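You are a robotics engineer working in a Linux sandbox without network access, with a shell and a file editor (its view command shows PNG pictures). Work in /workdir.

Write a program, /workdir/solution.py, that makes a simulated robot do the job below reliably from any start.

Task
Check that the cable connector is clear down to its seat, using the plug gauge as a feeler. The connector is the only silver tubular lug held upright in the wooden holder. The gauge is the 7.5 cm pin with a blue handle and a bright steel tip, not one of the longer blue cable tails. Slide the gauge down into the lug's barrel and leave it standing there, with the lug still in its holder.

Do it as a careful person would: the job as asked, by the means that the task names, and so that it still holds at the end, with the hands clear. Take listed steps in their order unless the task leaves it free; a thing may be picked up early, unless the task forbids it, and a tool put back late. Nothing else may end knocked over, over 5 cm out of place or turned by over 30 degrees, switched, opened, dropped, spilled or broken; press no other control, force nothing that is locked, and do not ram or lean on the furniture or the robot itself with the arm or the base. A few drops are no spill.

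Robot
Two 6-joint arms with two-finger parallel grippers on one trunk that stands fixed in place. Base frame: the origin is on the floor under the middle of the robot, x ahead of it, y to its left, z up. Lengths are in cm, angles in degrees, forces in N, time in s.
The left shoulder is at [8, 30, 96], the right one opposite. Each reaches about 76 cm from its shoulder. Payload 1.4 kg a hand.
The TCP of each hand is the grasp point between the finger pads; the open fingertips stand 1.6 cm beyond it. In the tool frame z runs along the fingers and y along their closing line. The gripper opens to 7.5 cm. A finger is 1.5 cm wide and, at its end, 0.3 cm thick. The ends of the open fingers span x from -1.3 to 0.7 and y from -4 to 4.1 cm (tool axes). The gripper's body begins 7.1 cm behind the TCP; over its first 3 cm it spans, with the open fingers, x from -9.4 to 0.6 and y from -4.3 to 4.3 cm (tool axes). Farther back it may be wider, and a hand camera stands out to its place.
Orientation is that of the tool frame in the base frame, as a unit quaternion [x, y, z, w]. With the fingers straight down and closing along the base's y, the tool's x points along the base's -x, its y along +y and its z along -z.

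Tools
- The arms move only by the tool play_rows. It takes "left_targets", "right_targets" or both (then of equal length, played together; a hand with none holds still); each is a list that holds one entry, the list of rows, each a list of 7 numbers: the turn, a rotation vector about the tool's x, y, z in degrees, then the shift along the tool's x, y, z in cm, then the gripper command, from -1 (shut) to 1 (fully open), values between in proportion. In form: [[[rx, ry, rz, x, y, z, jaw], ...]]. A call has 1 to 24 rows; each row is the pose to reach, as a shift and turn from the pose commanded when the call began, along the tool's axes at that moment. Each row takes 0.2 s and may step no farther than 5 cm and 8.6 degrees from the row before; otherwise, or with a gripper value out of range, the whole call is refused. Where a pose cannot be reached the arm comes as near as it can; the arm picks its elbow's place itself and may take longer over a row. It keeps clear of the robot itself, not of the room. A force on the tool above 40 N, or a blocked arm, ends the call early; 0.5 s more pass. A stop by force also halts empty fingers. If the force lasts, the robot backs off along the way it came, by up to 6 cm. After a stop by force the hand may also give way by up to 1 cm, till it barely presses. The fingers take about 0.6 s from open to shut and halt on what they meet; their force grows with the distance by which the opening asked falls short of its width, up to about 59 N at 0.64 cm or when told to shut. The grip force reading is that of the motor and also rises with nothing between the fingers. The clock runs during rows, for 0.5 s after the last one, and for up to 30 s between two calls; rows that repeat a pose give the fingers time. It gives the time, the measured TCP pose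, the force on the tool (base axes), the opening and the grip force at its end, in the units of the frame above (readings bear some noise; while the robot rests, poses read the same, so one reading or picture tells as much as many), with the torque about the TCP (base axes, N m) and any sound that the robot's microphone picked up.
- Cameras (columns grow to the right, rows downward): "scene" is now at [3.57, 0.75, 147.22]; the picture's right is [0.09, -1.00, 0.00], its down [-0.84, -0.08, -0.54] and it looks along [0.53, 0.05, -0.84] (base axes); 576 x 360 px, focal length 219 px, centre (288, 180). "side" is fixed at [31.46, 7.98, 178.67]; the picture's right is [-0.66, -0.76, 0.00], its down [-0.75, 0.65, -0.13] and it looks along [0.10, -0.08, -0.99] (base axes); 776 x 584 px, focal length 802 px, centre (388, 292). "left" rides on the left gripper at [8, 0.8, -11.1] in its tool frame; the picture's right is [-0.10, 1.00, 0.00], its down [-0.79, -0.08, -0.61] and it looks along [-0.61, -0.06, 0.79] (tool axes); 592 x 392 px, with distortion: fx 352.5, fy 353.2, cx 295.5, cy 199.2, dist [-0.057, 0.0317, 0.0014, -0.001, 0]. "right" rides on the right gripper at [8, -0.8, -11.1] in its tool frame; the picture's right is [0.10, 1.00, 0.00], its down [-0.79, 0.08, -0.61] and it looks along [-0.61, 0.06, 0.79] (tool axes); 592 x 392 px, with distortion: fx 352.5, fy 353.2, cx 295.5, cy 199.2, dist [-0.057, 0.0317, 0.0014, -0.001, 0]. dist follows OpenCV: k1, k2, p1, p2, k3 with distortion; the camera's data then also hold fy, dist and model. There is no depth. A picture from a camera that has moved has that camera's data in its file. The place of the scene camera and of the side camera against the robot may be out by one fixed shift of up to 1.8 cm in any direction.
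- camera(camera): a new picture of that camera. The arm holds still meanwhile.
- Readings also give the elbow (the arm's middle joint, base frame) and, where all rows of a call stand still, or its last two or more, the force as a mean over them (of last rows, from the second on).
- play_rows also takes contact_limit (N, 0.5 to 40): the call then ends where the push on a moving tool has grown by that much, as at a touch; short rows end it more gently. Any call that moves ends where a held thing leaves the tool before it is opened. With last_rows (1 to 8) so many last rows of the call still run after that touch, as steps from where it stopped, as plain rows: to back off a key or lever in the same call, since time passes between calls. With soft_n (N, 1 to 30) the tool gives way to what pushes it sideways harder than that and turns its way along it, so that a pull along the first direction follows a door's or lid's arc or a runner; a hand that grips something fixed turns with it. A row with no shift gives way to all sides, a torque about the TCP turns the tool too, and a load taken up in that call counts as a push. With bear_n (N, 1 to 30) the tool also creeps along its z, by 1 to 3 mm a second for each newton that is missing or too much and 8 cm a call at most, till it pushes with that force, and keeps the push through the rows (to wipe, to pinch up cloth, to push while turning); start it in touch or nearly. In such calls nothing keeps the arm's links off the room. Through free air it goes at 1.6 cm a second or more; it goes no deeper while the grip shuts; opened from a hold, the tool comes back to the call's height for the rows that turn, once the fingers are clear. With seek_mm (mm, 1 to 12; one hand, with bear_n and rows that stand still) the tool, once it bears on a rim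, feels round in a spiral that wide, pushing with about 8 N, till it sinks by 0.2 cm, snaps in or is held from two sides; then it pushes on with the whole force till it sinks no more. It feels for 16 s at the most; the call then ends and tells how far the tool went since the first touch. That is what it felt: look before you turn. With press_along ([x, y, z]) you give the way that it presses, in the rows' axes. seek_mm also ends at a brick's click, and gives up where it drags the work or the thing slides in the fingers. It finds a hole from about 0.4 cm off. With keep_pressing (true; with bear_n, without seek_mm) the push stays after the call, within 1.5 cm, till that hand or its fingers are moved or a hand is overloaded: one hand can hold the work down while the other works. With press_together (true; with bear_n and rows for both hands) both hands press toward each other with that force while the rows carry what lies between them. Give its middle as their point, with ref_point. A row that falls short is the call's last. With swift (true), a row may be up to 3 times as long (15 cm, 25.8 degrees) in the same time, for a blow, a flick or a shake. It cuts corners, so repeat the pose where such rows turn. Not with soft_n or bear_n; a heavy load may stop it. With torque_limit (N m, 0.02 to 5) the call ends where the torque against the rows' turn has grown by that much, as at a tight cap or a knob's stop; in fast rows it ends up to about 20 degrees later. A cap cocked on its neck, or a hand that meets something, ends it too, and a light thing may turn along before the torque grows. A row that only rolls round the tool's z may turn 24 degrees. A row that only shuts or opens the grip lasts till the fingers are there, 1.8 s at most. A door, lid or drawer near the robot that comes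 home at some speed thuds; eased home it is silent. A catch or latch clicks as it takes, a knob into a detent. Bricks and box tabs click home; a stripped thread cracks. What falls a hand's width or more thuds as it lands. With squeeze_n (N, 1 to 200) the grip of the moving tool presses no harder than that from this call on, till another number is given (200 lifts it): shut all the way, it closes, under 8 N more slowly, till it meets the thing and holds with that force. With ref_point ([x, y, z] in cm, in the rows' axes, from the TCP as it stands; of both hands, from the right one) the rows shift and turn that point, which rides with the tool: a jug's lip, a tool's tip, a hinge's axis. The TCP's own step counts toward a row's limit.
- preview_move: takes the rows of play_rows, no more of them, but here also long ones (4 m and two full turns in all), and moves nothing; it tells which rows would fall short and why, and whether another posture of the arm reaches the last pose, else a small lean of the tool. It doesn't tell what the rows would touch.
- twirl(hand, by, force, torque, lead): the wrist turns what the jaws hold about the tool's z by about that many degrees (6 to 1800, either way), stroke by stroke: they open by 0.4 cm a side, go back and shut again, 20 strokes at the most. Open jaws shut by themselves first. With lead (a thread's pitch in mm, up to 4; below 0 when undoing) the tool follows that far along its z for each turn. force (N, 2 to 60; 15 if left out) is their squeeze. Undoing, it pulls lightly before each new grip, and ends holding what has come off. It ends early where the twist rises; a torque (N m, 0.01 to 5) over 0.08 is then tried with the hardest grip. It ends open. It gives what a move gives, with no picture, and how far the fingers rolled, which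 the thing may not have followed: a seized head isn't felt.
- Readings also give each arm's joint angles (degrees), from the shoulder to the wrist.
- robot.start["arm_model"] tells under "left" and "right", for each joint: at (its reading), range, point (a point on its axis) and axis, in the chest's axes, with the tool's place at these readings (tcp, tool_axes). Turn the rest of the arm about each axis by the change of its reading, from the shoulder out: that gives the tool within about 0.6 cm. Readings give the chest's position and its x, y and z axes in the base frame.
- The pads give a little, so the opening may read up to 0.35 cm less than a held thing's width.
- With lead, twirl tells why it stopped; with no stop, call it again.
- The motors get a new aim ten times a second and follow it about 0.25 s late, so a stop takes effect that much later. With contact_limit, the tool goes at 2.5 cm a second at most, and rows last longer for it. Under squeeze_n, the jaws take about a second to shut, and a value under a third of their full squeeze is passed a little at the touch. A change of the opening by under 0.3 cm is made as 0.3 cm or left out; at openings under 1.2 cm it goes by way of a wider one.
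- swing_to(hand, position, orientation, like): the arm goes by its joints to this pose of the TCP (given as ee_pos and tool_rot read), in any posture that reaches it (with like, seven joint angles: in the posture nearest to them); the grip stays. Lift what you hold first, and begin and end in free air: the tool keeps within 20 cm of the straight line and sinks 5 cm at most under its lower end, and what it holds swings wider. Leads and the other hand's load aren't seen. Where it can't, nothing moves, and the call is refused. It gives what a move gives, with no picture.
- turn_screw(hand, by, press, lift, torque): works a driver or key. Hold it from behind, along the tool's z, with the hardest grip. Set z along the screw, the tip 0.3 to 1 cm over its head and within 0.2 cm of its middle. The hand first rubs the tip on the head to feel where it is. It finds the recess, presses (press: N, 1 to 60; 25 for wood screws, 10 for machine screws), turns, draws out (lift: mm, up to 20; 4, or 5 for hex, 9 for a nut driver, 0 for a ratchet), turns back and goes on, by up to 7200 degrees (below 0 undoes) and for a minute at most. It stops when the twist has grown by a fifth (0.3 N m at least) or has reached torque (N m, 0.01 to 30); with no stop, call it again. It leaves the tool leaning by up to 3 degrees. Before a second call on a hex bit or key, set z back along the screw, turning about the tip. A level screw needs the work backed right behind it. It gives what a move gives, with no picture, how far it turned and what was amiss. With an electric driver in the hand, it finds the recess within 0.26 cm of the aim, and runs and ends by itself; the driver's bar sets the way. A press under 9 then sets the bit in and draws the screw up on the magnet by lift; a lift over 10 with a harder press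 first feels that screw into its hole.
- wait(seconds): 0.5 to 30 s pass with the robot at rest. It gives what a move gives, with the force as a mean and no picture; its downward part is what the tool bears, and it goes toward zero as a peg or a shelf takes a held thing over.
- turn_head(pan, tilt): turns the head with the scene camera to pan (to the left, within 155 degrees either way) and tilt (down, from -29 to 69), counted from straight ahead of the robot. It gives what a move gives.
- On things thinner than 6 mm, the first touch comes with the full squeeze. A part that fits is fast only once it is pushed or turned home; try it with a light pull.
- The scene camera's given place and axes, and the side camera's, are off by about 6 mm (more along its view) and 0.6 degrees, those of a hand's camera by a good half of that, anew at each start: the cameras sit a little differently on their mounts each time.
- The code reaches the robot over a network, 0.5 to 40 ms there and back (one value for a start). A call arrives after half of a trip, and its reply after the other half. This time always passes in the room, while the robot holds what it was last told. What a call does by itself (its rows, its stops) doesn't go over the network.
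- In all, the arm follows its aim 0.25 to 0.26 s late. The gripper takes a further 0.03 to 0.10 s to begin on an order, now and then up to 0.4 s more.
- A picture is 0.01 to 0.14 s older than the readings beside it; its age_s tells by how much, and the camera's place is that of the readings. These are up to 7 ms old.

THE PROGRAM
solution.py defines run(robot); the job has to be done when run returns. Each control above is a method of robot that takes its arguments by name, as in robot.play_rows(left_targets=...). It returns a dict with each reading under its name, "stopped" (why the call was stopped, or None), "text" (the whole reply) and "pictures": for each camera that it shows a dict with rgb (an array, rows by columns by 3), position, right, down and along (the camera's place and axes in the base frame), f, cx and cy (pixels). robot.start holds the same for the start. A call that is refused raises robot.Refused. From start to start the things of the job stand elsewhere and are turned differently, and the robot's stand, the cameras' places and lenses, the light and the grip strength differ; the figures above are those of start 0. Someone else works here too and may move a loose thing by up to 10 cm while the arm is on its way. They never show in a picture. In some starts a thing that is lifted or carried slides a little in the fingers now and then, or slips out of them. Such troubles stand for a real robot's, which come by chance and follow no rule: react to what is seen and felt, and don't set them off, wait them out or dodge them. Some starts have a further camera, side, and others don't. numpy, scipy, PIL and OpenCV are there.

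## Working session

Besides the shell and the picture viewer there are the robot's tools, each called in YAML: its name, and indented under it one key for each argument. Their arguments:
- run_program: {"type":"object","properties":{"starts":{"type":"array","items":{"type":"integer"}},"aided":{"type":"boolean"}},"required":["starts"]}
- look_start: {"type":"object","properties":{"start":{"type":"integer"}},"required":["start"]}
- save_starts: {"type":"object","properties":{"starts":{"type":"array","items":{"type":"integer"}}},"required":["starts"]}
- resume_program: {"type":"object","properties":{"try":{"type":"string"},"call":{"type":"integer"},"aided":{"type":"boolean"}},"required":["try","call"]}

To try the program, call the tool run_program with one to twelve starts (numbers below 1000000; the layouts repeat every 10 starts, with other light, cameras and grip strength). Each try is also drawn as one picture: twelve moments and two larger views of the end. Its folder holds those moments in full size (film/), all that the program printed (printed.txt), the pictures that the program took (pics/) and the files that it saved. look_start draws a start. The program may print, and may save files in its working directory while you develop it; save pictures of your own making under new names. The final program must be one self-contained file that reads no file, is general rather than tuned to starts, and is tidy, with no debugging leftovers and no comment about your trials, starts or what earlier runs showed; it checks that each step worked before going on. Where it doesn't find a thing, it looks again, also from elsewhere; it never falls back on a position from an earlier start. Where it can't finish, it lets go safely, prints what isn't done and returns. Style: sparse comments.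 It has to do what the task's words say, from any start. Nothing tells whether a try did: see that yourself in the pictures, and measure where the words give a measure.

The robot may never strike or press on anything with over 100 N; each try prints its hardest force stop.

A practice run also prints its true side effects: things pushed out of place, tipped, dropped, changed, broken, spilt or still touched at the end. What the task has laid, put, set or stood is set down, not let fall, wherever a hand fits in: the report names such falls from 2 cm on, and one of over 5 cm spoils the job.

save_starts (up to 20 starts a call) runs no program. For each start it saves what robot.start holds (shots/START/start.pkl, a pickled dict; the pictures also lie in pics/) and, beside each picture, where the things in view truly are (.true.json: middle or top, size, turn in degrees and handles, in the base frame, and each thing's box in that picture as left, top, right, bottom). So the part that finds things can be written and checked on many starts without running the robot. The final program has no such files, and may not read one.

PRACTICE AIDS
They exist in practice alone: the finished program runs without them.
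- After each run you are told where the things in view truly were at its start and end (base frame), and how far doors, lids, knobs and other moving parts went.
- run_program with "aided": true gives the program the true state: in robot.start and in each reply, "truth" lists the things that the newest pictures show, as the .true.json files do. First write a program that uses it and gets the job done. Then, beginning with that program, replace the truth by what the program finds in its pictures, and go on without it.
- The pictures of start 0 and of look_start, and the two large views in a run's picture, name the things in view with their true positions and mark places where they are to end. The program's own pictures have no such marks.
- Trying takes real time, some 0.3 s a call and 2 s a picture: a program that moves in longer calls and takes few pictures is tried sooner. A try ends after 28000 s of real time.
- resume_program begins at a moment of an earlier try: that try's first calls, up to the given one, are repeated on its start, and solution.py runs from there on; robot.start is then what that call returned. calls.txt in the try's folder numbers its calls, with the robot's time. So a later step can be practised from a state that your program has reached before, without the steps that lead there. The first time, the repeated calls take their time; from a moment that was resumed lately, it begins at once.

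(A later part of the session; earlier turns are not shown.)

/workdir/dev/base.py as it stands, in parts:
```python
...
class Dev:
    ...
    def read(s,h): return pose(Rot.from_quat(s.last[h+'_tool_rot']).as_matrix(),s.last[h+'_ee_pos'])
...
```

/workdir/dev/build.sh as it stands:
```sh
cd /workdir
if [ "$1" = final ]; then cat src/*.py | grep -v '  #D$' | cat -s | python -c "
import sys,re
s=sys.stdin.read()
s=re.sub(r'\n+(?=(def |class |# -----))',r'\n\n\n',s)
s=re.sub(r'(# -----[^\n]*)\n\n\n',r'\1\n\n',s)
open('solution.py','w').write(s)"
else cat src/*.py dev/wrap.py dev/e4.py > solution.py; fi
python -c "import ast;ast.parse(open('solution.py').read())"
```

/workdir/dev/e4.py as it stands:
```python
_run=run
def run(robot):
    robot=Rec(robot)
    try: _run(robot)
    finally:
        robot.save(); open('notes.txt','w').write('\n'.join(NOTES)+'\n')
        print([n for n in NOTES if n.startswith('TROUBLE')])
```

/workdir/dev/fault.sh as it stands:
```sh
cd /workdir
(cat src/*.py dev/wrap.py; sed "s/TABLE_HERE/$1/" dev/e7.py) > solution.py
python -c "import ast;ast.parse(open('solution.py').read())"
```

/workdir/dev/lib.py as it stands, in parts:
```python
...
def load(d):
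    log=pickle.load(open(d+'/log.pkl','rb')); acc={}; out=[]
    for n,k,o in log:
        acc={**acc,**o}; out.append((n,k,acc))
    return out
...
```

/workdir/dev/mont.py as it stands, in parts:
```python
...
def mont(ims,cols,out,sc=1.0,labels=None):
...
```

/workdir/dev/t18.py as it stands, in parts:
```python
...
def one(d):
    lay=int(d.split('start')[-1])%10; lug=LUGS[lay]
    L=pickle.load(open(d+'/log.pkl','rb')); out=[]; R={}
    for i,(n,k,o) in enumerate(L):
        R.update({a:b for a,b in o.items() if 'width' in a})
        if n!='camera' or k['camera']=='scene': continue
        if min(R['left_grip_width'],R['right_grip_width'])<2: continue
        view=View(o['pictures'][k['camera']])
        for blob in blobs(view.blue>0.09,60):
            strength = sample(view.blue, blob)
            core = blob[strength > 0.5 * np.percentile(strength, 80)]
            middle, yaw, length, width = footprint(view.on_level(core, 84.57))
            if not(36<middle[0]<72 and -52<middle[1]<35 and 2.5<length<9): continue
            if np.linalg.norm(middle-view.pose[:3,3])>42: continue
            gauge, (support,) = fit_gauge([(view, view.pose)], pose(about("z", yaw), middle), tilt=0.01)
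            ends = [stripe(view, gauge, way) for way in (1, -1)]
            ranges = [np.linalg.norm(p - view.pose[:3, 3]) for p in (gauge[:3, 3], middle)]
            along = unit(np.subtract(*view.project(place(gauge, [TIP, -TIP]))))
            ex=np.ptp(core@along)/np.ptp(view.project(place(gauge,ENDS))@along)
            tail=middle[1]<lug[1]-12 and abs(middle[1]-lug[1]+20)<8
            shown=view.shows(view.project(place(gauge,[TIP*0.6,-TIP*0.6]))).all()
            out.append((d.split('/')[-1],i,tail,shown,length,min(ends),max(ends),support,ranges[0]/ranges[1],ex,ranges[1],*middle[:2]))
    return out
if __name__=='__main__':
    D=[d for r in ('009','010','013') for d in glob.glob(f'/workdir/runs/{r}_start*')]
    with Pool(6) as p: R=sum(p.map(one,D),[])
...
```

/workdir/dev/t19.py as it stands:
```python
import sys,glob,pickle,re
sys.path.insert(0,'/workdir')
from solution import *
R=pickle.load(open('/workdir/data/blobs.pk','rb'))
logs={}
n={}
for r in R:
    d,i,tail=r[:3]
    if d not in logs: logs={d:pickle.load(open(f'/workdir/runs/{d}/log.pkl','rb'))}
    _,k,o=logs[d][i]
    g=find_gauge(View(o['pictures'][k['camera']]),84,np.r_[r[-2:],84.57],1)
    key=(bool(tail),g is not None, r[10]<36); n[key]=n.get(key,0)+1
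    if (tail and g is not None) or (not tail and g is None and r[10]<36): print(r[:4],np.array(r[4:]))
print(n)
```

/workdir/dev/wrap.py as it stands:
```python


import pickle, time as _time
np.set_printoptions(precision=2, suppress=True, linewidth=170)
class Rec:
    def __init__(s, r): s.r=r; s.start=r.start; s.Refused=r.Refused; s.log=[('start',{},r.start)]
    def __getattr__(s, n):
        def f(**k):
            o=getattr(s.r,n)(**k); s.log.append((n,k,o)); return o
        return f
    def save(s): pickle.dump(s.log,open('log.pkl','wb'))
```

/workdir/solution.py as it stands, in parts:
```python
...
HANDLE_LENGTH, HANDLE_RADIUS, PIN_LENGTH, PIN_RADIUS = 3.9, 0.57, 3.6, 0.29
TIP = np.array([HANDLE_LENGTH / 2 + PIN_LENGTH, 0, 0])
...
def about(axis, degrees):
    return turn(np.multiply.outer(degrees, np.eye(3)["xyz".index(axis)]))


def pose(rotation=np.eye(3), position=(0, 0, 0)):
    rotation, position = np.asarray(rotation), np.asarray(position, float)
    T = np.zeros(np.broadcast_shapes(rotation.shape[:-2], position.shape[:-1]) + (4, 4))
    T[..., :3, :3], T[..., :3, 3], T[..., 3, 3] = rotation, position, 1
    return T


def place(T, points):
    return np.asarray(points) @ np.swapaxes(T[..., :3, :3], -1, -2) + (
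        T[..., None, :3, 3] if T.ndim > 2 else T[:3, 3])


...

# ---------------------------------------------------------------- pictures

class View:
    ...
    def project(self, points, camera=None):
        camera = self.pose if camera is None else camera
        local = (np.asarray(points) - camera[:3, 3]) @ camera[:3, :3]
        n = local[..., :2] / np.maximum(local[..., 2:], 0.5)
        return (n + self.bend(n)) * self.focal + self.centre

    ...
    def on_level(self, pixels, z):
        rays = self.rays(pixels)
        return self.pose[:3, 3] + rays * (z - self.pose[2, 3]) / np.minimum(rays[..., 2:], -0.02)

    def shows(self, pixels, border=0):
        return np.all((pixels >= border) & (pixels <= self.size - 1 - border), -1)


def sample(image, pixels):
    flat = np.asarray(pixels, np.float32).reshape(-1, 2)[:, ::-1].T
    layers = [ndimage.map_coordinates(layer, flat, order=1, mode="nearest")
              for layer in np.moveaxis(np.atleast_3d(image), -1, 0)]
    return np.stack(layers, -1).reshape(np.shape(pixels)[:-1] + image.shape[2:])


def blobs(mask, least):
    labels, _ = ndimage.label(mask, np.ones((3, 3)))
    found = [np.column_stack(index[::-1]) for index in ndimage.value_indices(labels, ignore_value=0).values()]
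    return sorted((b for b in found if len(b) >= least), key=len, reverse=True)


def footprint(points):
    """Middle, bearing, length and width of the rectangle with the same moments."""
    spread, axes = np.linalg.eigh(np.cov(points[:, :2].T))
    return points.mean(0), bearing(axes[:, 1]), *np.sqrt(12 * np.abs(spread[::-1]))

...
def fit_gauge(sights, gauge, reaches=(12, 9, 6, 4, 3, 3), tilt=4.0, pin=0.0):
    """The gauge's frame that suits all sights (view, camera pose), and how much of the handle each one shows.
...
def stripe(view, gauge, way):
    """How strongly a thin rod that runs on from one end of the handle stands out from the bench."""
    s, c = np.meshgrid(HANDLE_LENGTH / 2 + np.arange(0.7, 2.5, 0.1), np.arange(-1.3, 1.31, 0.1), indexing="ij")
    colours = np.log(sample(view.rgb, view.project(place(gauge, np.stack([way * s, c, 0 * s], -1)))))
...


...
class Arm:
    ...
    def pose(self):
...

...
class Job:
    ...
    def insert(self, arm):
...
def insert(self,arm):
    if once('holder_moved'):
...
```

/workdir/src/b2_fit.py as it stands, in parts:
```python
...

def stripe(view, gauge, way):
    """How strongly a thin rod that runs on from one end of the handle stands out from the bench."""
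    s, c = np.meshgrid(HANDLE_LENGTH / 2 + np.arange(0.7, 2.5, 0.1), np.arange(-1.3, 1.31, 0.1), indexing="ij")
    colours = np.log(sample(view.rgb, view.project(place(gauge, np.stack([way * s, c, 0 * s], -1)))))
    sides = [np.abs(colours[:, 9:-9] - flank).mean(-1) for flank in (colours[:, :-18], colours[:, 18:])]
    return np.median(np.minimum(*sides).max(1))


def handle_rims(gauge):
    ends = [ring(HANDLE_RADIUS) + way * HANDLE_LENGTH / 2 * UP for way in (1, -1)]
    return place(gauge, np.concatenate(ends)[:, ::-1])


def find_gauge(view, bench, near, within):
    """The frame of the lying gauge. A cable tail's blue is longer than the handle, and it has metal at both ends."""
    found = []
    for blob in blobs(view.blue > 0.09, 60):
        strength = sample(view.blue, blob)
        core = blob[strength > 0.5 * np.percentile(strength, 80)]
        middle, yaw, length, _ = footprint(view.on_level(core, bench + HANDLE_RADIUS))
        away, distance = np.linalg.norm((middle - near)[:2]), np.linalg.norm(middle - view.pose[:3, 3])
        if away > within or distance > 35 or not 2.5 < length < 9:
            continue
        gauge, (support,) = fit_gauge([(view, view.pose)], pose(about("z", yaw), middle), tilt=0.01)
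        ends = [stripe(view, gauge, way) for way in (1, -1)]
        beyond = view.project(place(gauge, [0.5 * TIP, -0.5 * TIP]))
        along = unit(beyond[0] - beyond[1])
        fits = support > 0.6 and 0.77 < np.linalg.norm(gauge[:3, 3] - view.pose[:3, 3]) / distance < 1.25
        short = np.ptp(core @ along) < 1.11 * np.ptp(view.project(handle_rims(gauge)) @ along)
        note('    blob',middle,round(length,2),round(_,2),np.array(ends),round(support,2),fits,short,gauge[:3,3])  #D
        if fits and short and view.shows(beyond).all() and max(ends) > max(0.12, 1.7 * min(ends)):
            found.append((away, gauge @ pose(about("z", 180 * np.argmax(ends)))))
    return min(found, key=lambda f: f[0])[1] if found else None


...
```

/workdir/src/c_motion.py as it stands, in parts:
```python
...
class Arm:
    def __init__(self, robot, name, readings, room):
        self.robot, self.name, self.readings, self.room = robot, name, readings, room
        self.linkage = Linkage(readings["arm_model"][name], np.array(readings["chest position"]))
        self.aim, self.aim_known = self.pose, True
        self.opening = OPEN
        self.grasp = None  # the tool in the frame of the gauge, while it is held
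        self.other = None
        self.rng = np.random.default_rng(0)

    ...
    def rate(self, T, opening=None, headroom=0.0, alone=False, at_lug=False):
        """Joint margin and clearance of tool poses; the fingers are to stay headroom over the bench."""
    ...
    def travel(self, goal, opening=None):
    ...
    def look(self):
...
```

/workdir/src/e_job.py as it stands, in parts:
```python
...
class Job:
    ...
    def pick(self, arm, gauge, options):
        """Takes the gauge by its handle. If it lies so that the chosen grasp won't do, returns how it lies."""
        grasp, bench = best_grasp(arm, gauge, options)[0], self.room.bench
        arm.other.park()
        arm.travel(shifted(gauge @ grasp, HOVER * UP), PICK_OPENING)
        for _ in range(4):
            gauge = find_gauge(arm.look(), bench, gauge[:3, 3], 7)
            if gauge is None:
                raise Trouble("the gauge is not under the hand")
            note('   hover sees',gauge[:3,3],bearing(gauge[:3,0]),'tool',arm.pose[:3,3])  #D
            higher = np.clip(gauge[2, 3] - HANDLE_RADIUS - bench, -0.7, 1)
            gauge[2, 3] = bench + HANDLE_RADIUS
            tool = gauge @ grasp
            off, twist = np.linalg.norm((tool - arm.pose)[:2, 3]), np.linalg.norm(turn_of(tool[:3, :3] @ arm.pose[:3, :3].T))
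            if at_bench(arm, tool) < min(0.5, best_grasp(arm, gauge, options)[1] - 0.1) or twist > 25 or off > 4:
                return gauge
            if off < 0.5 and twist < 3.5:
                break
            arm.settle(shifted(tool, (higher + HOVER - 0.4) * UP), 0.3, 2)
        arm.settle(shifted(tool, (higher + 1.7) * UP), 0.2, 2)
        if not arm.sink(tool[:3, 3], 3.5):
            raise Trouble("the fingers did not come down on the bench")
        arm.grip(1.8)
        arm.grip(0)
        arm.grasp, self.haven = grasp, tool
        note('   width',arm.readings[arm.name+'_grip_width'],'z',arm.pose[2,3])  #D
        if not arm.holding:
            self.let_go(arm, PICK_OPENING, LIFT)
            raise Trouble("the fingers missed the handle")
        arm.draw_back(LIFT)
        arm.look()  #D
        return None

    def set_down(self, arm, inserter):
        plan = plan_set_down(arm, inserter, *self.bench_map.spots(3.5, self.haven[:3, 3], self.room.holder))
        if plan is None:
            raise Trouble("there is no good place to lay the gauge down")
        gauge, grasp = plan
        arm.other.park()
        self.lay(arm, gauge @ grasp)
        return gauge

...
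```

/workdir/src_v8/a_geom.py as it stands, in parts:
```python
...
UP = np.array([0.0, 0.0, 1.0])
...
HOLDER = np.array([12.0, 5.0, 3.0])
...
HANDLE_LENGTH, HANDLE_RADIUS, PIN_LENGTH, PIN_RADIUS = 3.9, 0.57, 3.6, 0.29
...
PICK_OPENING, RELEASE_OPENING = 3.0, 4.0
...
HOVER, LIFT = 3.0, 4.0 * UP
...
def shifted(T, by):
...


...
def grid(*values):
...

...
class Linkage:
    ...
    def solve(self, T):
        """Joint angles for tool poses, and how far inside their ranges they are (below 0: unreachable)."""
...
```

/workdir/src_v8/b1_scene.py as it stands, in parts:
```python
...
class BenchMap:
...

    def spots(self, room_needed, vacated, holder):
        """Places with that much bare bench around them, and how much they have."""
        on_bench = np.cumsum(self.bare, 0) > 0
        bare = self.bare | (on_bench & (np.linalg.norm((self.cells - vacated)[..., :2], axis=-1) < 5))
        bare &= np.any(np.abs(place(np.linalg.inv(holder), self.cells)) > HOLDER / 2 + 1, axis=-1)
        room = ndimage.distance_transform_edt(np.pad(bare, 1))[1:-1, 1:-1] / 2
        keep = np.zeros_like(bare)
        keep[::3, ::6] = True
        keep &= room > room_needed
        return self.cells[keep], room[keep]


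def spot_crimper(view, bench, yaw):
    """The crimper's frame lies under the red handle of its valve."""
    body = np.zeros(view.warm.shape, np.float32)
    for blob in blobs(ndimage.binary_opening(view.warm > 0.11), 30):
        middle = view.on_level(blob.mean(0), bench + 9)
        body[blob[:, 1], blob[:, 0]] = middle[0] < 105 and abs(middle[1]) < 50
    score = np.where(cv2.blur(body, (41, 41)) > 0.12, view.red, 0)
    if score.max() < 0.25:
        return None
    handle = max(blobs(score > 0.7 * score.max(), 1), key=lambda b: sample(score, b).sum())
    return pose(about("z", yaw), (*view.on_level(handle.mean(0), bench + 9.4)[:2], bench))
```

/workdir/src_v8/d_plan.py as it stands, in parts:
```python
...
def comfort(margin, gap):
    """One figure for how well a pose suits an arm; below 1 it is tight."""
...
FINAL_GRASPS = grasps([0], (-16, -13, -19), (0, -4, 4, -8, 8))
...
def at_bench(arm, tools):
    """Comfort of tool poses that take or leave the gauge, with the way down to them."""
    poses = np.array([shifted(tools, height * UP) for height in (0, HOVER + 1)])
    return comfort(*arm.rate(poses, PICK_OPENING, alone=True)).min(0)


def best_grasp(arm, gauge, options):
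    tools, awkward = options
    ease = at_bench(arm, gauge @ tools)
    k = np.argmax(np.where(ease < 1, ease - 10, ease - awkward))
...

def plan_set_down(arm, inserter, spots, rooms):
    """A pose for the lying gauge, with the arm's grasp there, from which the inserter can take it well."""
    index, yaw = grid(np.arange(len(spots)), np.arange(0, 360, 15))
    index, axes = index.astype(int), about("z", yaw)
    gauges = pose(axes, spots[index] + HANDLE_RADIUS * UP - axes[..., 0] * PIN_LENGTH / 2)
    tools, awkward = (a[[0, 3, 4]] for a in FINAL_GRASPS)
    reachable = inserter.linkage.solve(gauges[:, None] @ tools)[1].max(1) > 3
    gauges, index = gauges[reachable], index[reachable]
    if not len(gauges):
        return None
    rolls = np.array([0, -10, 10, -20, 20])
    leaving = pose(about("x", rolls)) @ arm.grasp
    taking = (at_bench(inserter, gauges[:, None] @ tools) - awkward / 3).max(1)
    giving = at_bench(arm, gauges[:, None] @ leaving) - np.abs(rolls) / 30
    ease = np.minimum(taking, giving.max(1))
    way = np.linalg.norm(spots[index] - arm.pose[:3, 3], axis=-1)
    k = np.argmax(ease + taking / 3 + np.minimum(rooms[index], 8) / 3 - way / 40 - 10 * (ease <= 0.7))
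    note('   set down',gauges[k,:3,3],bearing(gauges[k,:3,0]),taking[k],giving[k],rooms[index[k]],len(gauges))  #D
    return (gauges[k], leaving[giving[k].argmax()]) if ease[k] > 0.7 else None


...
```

View /workdir/dev/m1.png

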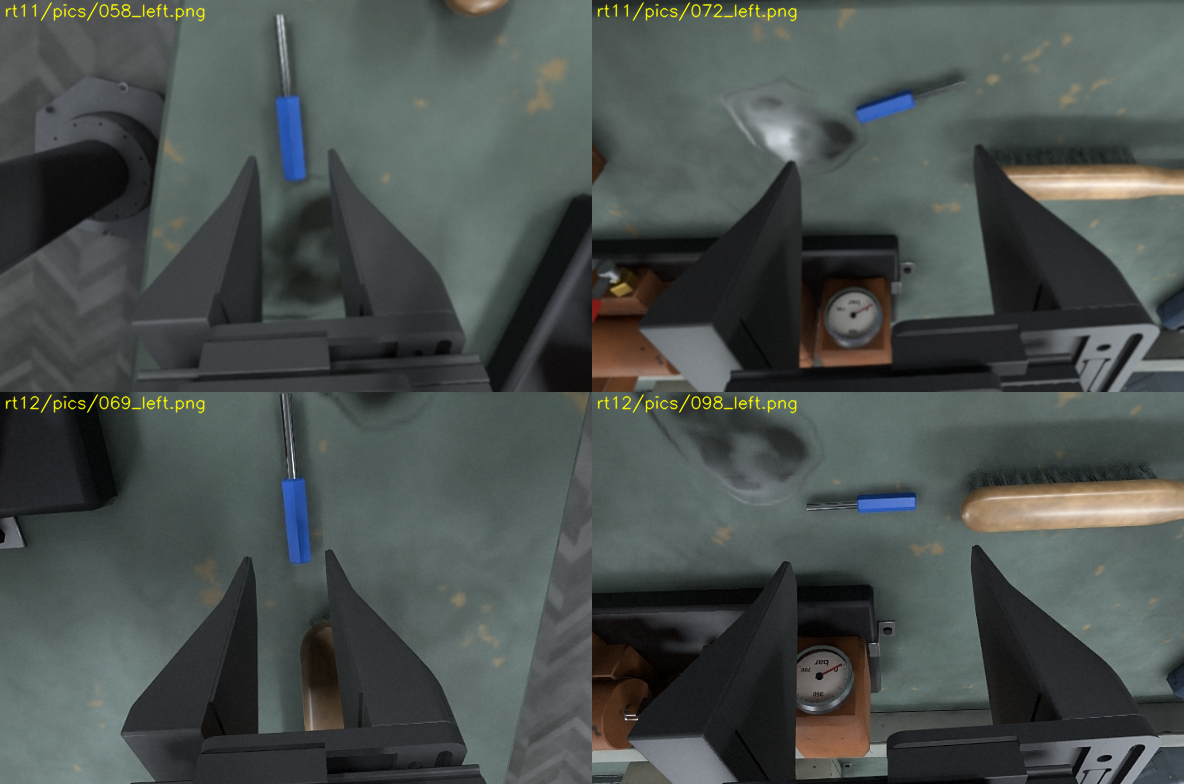

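```bash
cd /workdir; sh dev/build.sh; cat > dev/t20.py <<'E'
import sys,glob,pickle,re
sys.path.insert(0,'/workdir')
from solution import *
from multiprocessing import Pool
LUGS=np.array([(52,-2.4),(47,4.4),(47,7.5),(47,-26),(52,-16.4),(53.4,-13),(47,-14.8),(52.9,-8),(47,2.5),(62,-5.1)])
def patch(view,gauge,way):
    s, c = np.meshgrid(HANDLE_LENGTH / 2 + np.arange(0.0, 4.5, 0.1), np.arange(-1.5, 1.51, 0.05), indexing="ij")
    px=view.project(place(gauge, np.stack([way * s, c, 0 * s], -1)))
    return sample(view.rgb,px).astype(np.float32), view.shows(px).all(1)
def one(d):
    lay=int(d.split('start')[-1])%10; lug=LUGS[lay]; rng=np.random.default_rng(1)
    L=pickle.load(open(d+'/log.pkl','rb')); out=[]; R={}
    for i,(n,k,o) in enumerate(L):
        R.update({a:b for a,b in o.items() if 'width' in a})
        if n!='camera' or k['camera']=='scene': continue
        if min(R['left_grip_width'],R['right_grip_width'])<2: continue
        view=View(o['pictures'][k['camera']])
        for blob in blobs(view.blue>0.09,60):
            strength = sample(view.blue, blob)
            core = blob[strength > 0.5 * np.percentile(strength, 80)]
            middle, yaw, length, width = footprint(view.on_level(core, 84.57))
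            if not(36<middle[0]<72 and -52<middle[1]<38 and 2.5<length<9): continue
            dist=np.linalg.norm(middle-view.pose[:3,3])
            if dist>35: continue
            gauge, (support,) = fit_gauge([(view, view.pose)], pose(about("z", yaw), middle), tilt=0.01)
            if support<0.6: continue
            tail=middle[1]<lug[1]-12 and abs(middle[1]-lug[1]+20)<8
            if not view.shows(view.project(place(gauge,[TIP*0.5,-TIP*0.5]))).all(): continue
            P=[patch(view,gauge,w) for w in (1,-1)]
            out.append((d.split('/')[-1],i,tail,dist,P,[stripe(view,gauge,w) for w in (1,-1)]))
    return out
if __name__=='__main__':
    D=[d for r in ('009','010','013','014') for d in glob.glob(f'/workdir/runs/{r}_start*')]
    with Pool(2) as p: R=sum(p.map(one,D),[])
    pickle.dump(R,open('/workdir/data/patches.pk','wb'))
    G=[r for r in R if not r[2]]
    G.sort(key=lambda r:max(r[5])/max(min(r[5]),0.01))
    sel=G[:36]+sorted(G,key=lambda r:max(r[5]))[:12]
    ims=[]
    for r in sel:
        a,b=(p[0] for p in r[4])
        im=np.concatenate([b[::-1],np.zeros((4,61,3))+255,a])[...,::-1]
        im=cv2.resize(np.clip(im*1.3,0,255).astype(np.uint8),(100,280),interpolation=cv2.INTER_LINEAR)
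        ims.append(im)
    from mont import mont
    mont(ims,12,'/workdir/dev/m1.png',1,['%.2f %.2f'%(r[5][1],r[5][0]) for r in sel])
    print(len(G),len(R))
E
cd dev; python t20.py
```

```text
249 408
```

View /workdir/dev/m1.png

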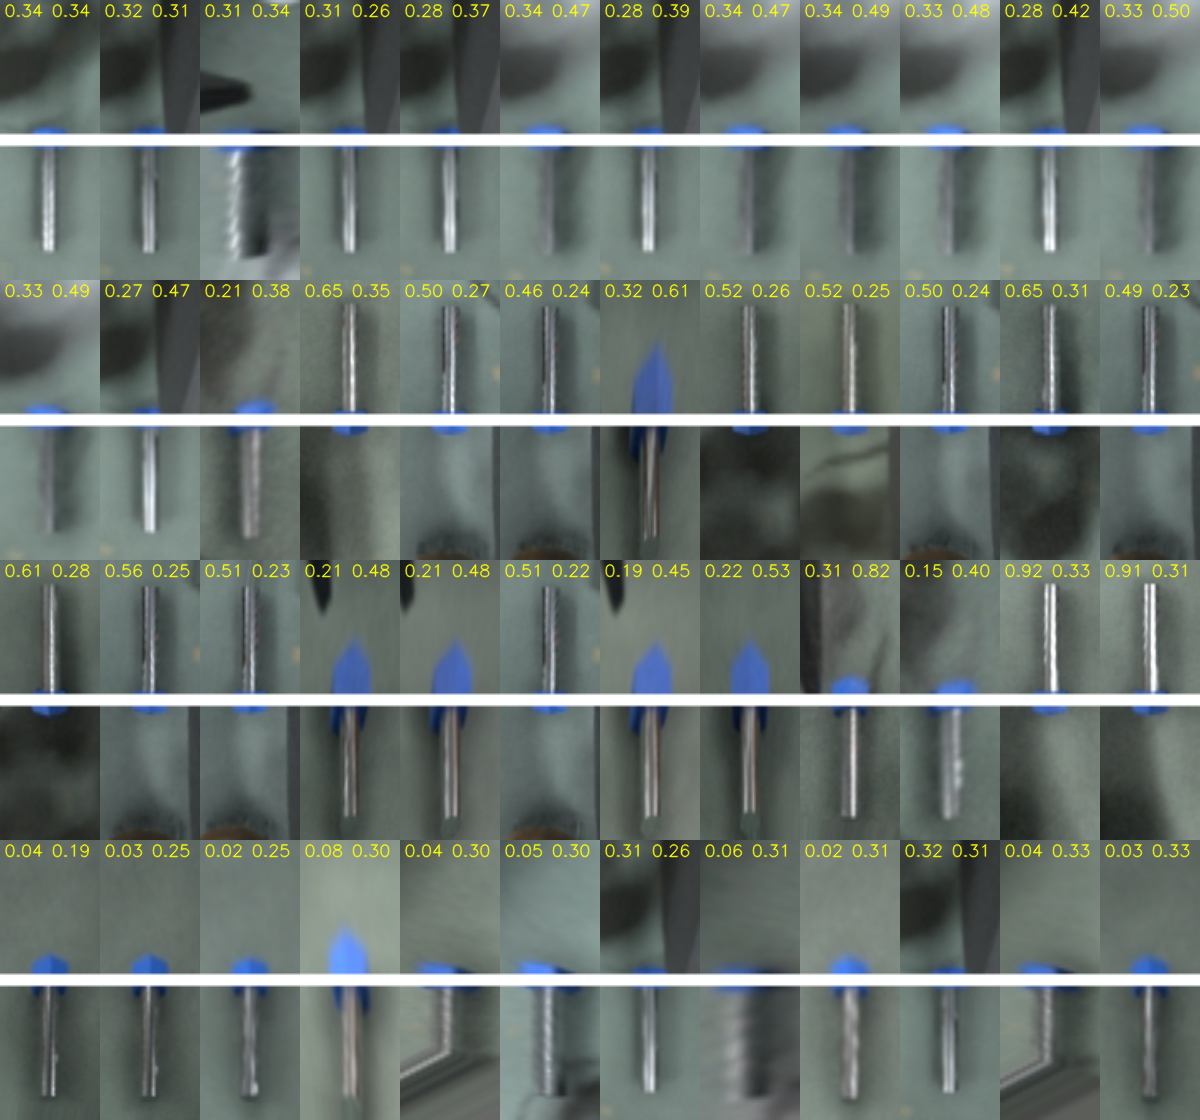

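```bash
cd /workdir; cat > dev/t21.py <<'E'
import pickle,numpy as np
np.set_printoptions(precision=3,suppress=True,linewidth=170)
R=pickle.load(open('/workdir/data/patches.pk','rb'))
def flank(P,d,s0,s1,w,avg):
    L=np.log(P[int(s0*10):int(s1*10)]); k=int(round(d/0.05)); n=int(w/0.05)
    if avg: L=np.median(L,0)[None]
    c=np.arange(30-n,31+n)
    a,b=(np.abs(L[:,c]-L[:,c+j]).mean(-1) for j in (-k,k))
    return np.median(np.minimum(a,b).max(1))
def curv(P,d,s0,s1,w,avg):
    L=np.log(P[int(s0*10):int(s1*10)]); k=int(round(d/0.05)); n=int(w/0.05)
    if avg: L=np.median(L,0)[None]
    c=np.arange(30-n,31+n)
    return np.median(np.abs(2*L[:,c]-L[:,c-k]-L[:,c+k]).mean((1,2)))
def ridge(P,d,s0,s1,w,avg):
    L=np.log(P[int(s0*10):int(s1*10)]); k=int(round(d/0.05)); n=int(w/0.05)
    if avg: L=np.median(L,0)[None]
    c=np.arange(30-n,31+n)
    a,b=(L[:,c]-L[:,c+j] for j in (-k,k))
    return np.median(np.sqrt(np.maximum((a*b).mean(-1),0)).max(1))
res=[]
for f in (flank,curv,ridge):
  for d in (0.15,0.25,0.35,0.5):
    for s0,s1 in ((0.7,2.5),(1.2,3.2),(0.8,3.3)):
      for w in (0.25,0.4):
        for avg in (0,1):
            V=np.array([[f(p[0],d,s0,s1,w,avg) for p in r[4]] for r in R]); tail=np.array([r[2] for r in R])
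            lo,hi=V.min(1),V.max(1); rat=hi/np.maximum(lo,1e-4)
            res.append((np.percentile(rat[~tail],1),f.__name__,d,s0,s1,w,avg,np.percentile(rat[~tail],[0,1,5,50]),np.percentile(lo[~tail],[50,99,100]),np.percentile(hi[~tail],[0,1,50]),np.percentile(rat[tail],[50,80,90]),np.percentile(lo[tail],[15,50])))
res.sort(key=lambda r:-r[0])
for r in res[:14]: print(*r[1:])
E
python dev/t21.py
```

```text
curv 0.15 1.2 3.2 0.25 1 [ 3.632  4.332  7.572 43.329] [0.012 0.127 0.148] [0.072 0.109 0.577] [ 1.519  3.705 30.72 ] [0.029 0.163]
curv 0.15 1.2 3.2 0.25 0 [ 3.193  4.096  7.109 27.098] [0.02  0.143 0.194] [0.07  0.13  0.592] [ 1.407  2.218 12.013] [0.079 0.212]
curv 0.15 0.8 3.3 0.25 0 [ 3.228  4.048  7.627 25.505] [0.021 0.14  0.182] [0.066 0.125 0.59 ] [ 1.402  2.115 12.399] [0.067 0.197]
curv 0.15 0.8 3.3 0.25 1 [ 2.745  3.797  6.569 41.304] [0.012 0.136 0.187] [0.068 0.115 0.569] [ 1.557  3.429 22.295] [0.044 0.161]
curv 0.15 1.2 3.2 0.4 1 [ 2.751  3.573  6.348 33.888] [0.012 0.129 0.159] [0.087 0.114 0.469] [ 1.384  3.398 30.637] [0.05  0.168]
curv 0.15 0.7 2.5 0.25 0 [ 2.16   3.433  6.821 24.099] [0.022 0.139 0.203] [0.056 0.13  0.597] [ 1.739  4.784 10.743] [0.043 0.158]
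curv 0.15 1.2 3.2 0.4 0 [ 2.812  3.405  5.837 21.929] [0.021 0.147 0.161] [0.085 0.117 0.483] [ 1.415  2.097 13.289] [0.094 0.207]
curv 0.15 0.8 3.3 0.4 0 [ 2.76   3.334  6.5   20.651] [0.021 0.135 0.16 ] [0.078 0.114 0.488] [ 1.405  2.248 10.353] [0.071 0.197]
curv 0.25 1.2 3.2 0.4 1 [ 2.829  3.329  5.306 33.427] [0.019 0.231 0.237] [0.189 0.198 0.678] [ 1.484  3.17  41.025] [0.119 0.32 ]
curv 0.25 1.2 3.2 0.25 1 [ 2.964  3.286  5.304 36.315] [0.018 0.231 0.24 ] [0.184 0.208 0.694] [ 1.517  3.665 49.483] [0.091 0.306]
curv 0.15 0.7 2.5 0.25 1 [ 2.252  3.062  6.188 38.305] [0.014 0.145 0.224] [0.07  0.12  0.577] [ 2.13   4.463 10.683] [0.032 0.128]
curv 0.25 0.8 3.3 0.4 1 [ 2.63   3.01   5.351 36.386] [0.019 0.239 0.249] [0.185 0.193 0.681] [ 1.421  2.541 19.161] [0.135 0.318]
curv 0.25 0.8 3.3 0.4 0 [ 2.773  2.993  5.407 20.623] [0.029 0.237 0.26 ] [0.18  0.193 0.686] [ 1.391  2.605 11.025] [0.131 0.342]
curv 0.15 0.8 3.3 0.4 1 [ 2.69   2.928  5.488 33.18 ] [0.013 0.155 0.168] [0.082 0.112 0.467] [ 1.482  2.611 18.701] [0.062 0.178]
```

```bash
cd /workdir; python - <<'E'
def sub(f,a,b):
    s=open(f).read(); assert s.count(a)==1,(f,a,s.count(a)); open(f,'w').write(s.replace(a,b))
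s=open('src/b2_fit.py').read()
i=s.index('def stripe('); j=s.index('def handle_rims(')
s=s[:i]+'''def stripe(view, gauge, way):
    """How plainly a thin, sharp rod runs on from one end of the handle; stains and shadows are blurred."""
    s, c = np.meshgrid(HANDLE_LENGTH / 2 + np.arange(1.2, 3.2, 0.1), np.arange(-0.45, 0.46, 0.05), indexing="ij")
    colours = sample(view.rgb, view.project(place(gauge, np.stack([way * s, c, 0 * s], -1))))
    profile = np.median(np.log(colours), 0)
    return np.abs(2 * profile[4:-4] - profile[:-8] - profile[8:]).mean()


'''+s[j:]
open('src/b2_fit.py','w').write(s)
sub('src/b2_fit.py','max(ends) > max(0.12, 1.7 * min(ends))','max(ends) > max(0.06, 2.2 * min(ends))')
s=open('src/b1_scene.py').read()
i=s.index('    def spots('); j=s.index('def spot_crimper(')
s=s[:i]+'''    def berths(self, vacated, holder):
        """Poses for the gauge to lie in, and how much bare bench there is around it and the fingers behind it."""
        on_bench = np.cumsum(self.bare, 0) > 0
        bare = self.bare | (on_bench & (np.linalg.norm((self.cells - vacated)[..., :2], axis=-1) < 5))
        bare &= np.any(np.abs(place(np.linalg.inv(holder), self.cells)) > HOLDER / 2 + 1, axis=-1)
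        room = ndimage.distance_transform_edt(np.pad(bare, 1))[1:-1, 1:-1] / 2
        spots = self.cells[::3, ::6][room[::3, ::6] > 2.5] + HANDLE_RADIUS * UP
        gauges = pose(about("z", np.arange(0, 360, 15)), spots[:, None]).reshape(-1, 4, 4)
        probes = place(gauges, [(-3, 0, 0), (0, 0, 0), TIP]) - self.cells[0, 0]
        rooms = (sample(room, 2 * probes[..., 1::-1]) + (0, 0, 2)).min(1)
        return gauges[rooms > 2.5], rooms[rooms > 2.5]


'''+s[j:]
open('src/b1_scene.py','w').write(s)
sub('src/d_plan.py','''def plan_set_down(arm, inserter, spots, rooms):
    """A pose for the lying gauge, with the arm's grasp there, from which the inserter can take it well."""
    index, yaw = grid(np.arange(len(spots)), np.arange(0, 360, 15))
    index, axes = index.astype(int), about("z", yaw)
    gauges = pose(axes, spots[index] + HANDLE_RADIUS * UP - axes[..., 0] * PIN_LENGTH / 2)
    tools, awkward = (a[[0, 3, 4]] for a in FINAL_GRASPS)
    reachable = inserter.linkage.solve(gauges[:, None] @ tools)[1].max(1) > 3
    gauges, index = gauges[reachable], index[reachable]
''','''def plan_set_down(arm, inserter, gauges, rooms):
    """One of the poses for the lying gauge, with the arm's grasp there, from which the inserter can take it well."""
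    tools, awkward = (a[[0, 3, 4]] for a in FINAL_GRASPS)
    reachable = inserter.linkage.solve(gauges[:, None] @ tools)[1].max(1) > 3
    gauges, rooms = gauges[reachable], rooms[reachable]
''')
sub('src/d_plan.py','''    way = np.linalg.norm(spots[index] - arm.pose[:3, 3], axis=-1)
    k = np.argmax(ease + taking / 3 + np.minimum(rooms[index], 8) / 3 - way / 40 - 10 * (ease <= 0.7))''','''    way = np.linalg.norm(gauges[:, :3, 3] - arm.pose[:3, 3], axis=-1)
    k = np.argmax(ease + taking / 3 + np.minimum(rooms, 6) / 2 - way / 40 - 10 * (ease <= 0.7))''')
sub('src/d_plan.py','rooms[index[k]]','rooms[k]')
sub('src/e_job.py','self.bench_map.spots(3.5, self.haven[:3, 3], self.room.holder)','self.bench_map.berths(self.haven[:3, 3], self.room.holder)')
# try differently
sub('src/d_plan.py','''    poses = np.array([shifted(tools, height * UP) for height in (0, HOVER + 1)])
    return comfort(*arm.rate(poses, PICK_OPENING, alone=True)).min(0)
''','''    poses = np.array([shifted(tools, height * UP) for height in (0, HOVER + 1)])
    ease = comfort(*arm.rate(poses, PICK_OPENING, alone=True)).min(0)
    for failed in arm.failed:
        same = np.linalg.norm(tools[..., :3, :3] - failed[:3, :3], axis=(-1, -2)) < 0.45
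        ease = np.where(same & (np.linalg.norm(tools[..., :3, 3] - failed[:3, 3], axis=-1) < 2.5), np.minimum(ease, 0.45), ease)
    return ease
''')
sub('src/c_motion.py','''        self.other = None
''','''        self.failed = []  # tool poses at the bench that did not get the gauge
        self.other = None
''')
sub('src/e_job.py','''        arm.travel(shifted(gauge @ grasp, HOVER * UP), PICK_OPENING)
        for _ in range(4):
            gauge = find_gauge(arm.look(), bench, gauge[:3, 3], 7)
            if gauge is None:
                raise''','''        tool = gauge @ grasp
        arm.travel(shifted(tool, HOVER * UP), PICK_OPENING)
        for _ in range(4):
            gauge = find_gauge(arm.look(), bench, gauge[:3, 3], 7)
            if gauge is None:
                arm.failed.append(tool)
                raise''')
sub('src/e_job.py','''        if not arm.holding:
            self.let_go''','''        if not arm.holding:
            arm.failed.append(tool)
            self.let_go''')
E
sh dev/build.sh; python dev/t19.py; cat dev/t5.py
```

```text
('013_start7', 15, np.False_, np.False_) [ 3.86  0.56  0.67  0.81  0.95  0.9  15.3  47.02 15.84]
('013_start8', 77, np.True_, np.True_) [  4.04   0.04   0.64   0.82   0.94   0.98  17.81  49.72 -15.39]
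('013_start2', 8, np.False_, np.False_) [ 2.52  0.03  0.05  0.54  0.99  0.59 29.56 53.99 18.36]
('013_start2', 41, np.False_, np.False_) [ 3.89  0.    0.03  0.65  1.    0.84 30.44 50.87 22.29]
('013_start2', 44, np.False_, np.True_) [ 3.99  0.02  0.65  0.89  1.07  1.   35.37 51.14 20.62]
{(True, False, np.False_): 69, (True, False, np.True_): 200, (False, True, np.True_): 155, (False, False, np.False_): 16, (False, False, np.True_): 4, (True, True, np.True_): 1}
exec(open('/workdir/dev/lib.py').read())
import time
for i in range(10):
    s=pickle.load(open(f'/workdir/shots/{i}/start.pkl','rb')); T=truth(i); room=Room()
    arms={h:Arm(None,h,s,room) for h in HANDS}; arms['left'].other,arms['right'].other=arms['right'],arms['left']
    room.holder=true_holder(i); room.crimper=pose(position=(*T['lug crimper release valve']['centre'][:2],84))
    g=T['plug gauge']; G=pose(about('z',g['yaw']),np.array(g['centre'])-1.8*heading(g['yaw']))
    print('layout',i); t=time.time()
    for a in arms.values(): plan_insertion(a,FINAL_GRASPS[0][0])
    print('  direct',[round(best_grasp(a,G,FINAL_GRASPS)[1],1) for a in arms.values()],'any',[round(best_grasp(a,G,ANY_GRASPS)[1],1) for a in arms.values()],round(time.time()-t,2))
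```

```bash
cd /workdir; sh dev/fault.sh "[[],['slide_b'],['slide_c'],[],[],[],[],[],['drop_end'],[]]"
```

```text
(no output)
```

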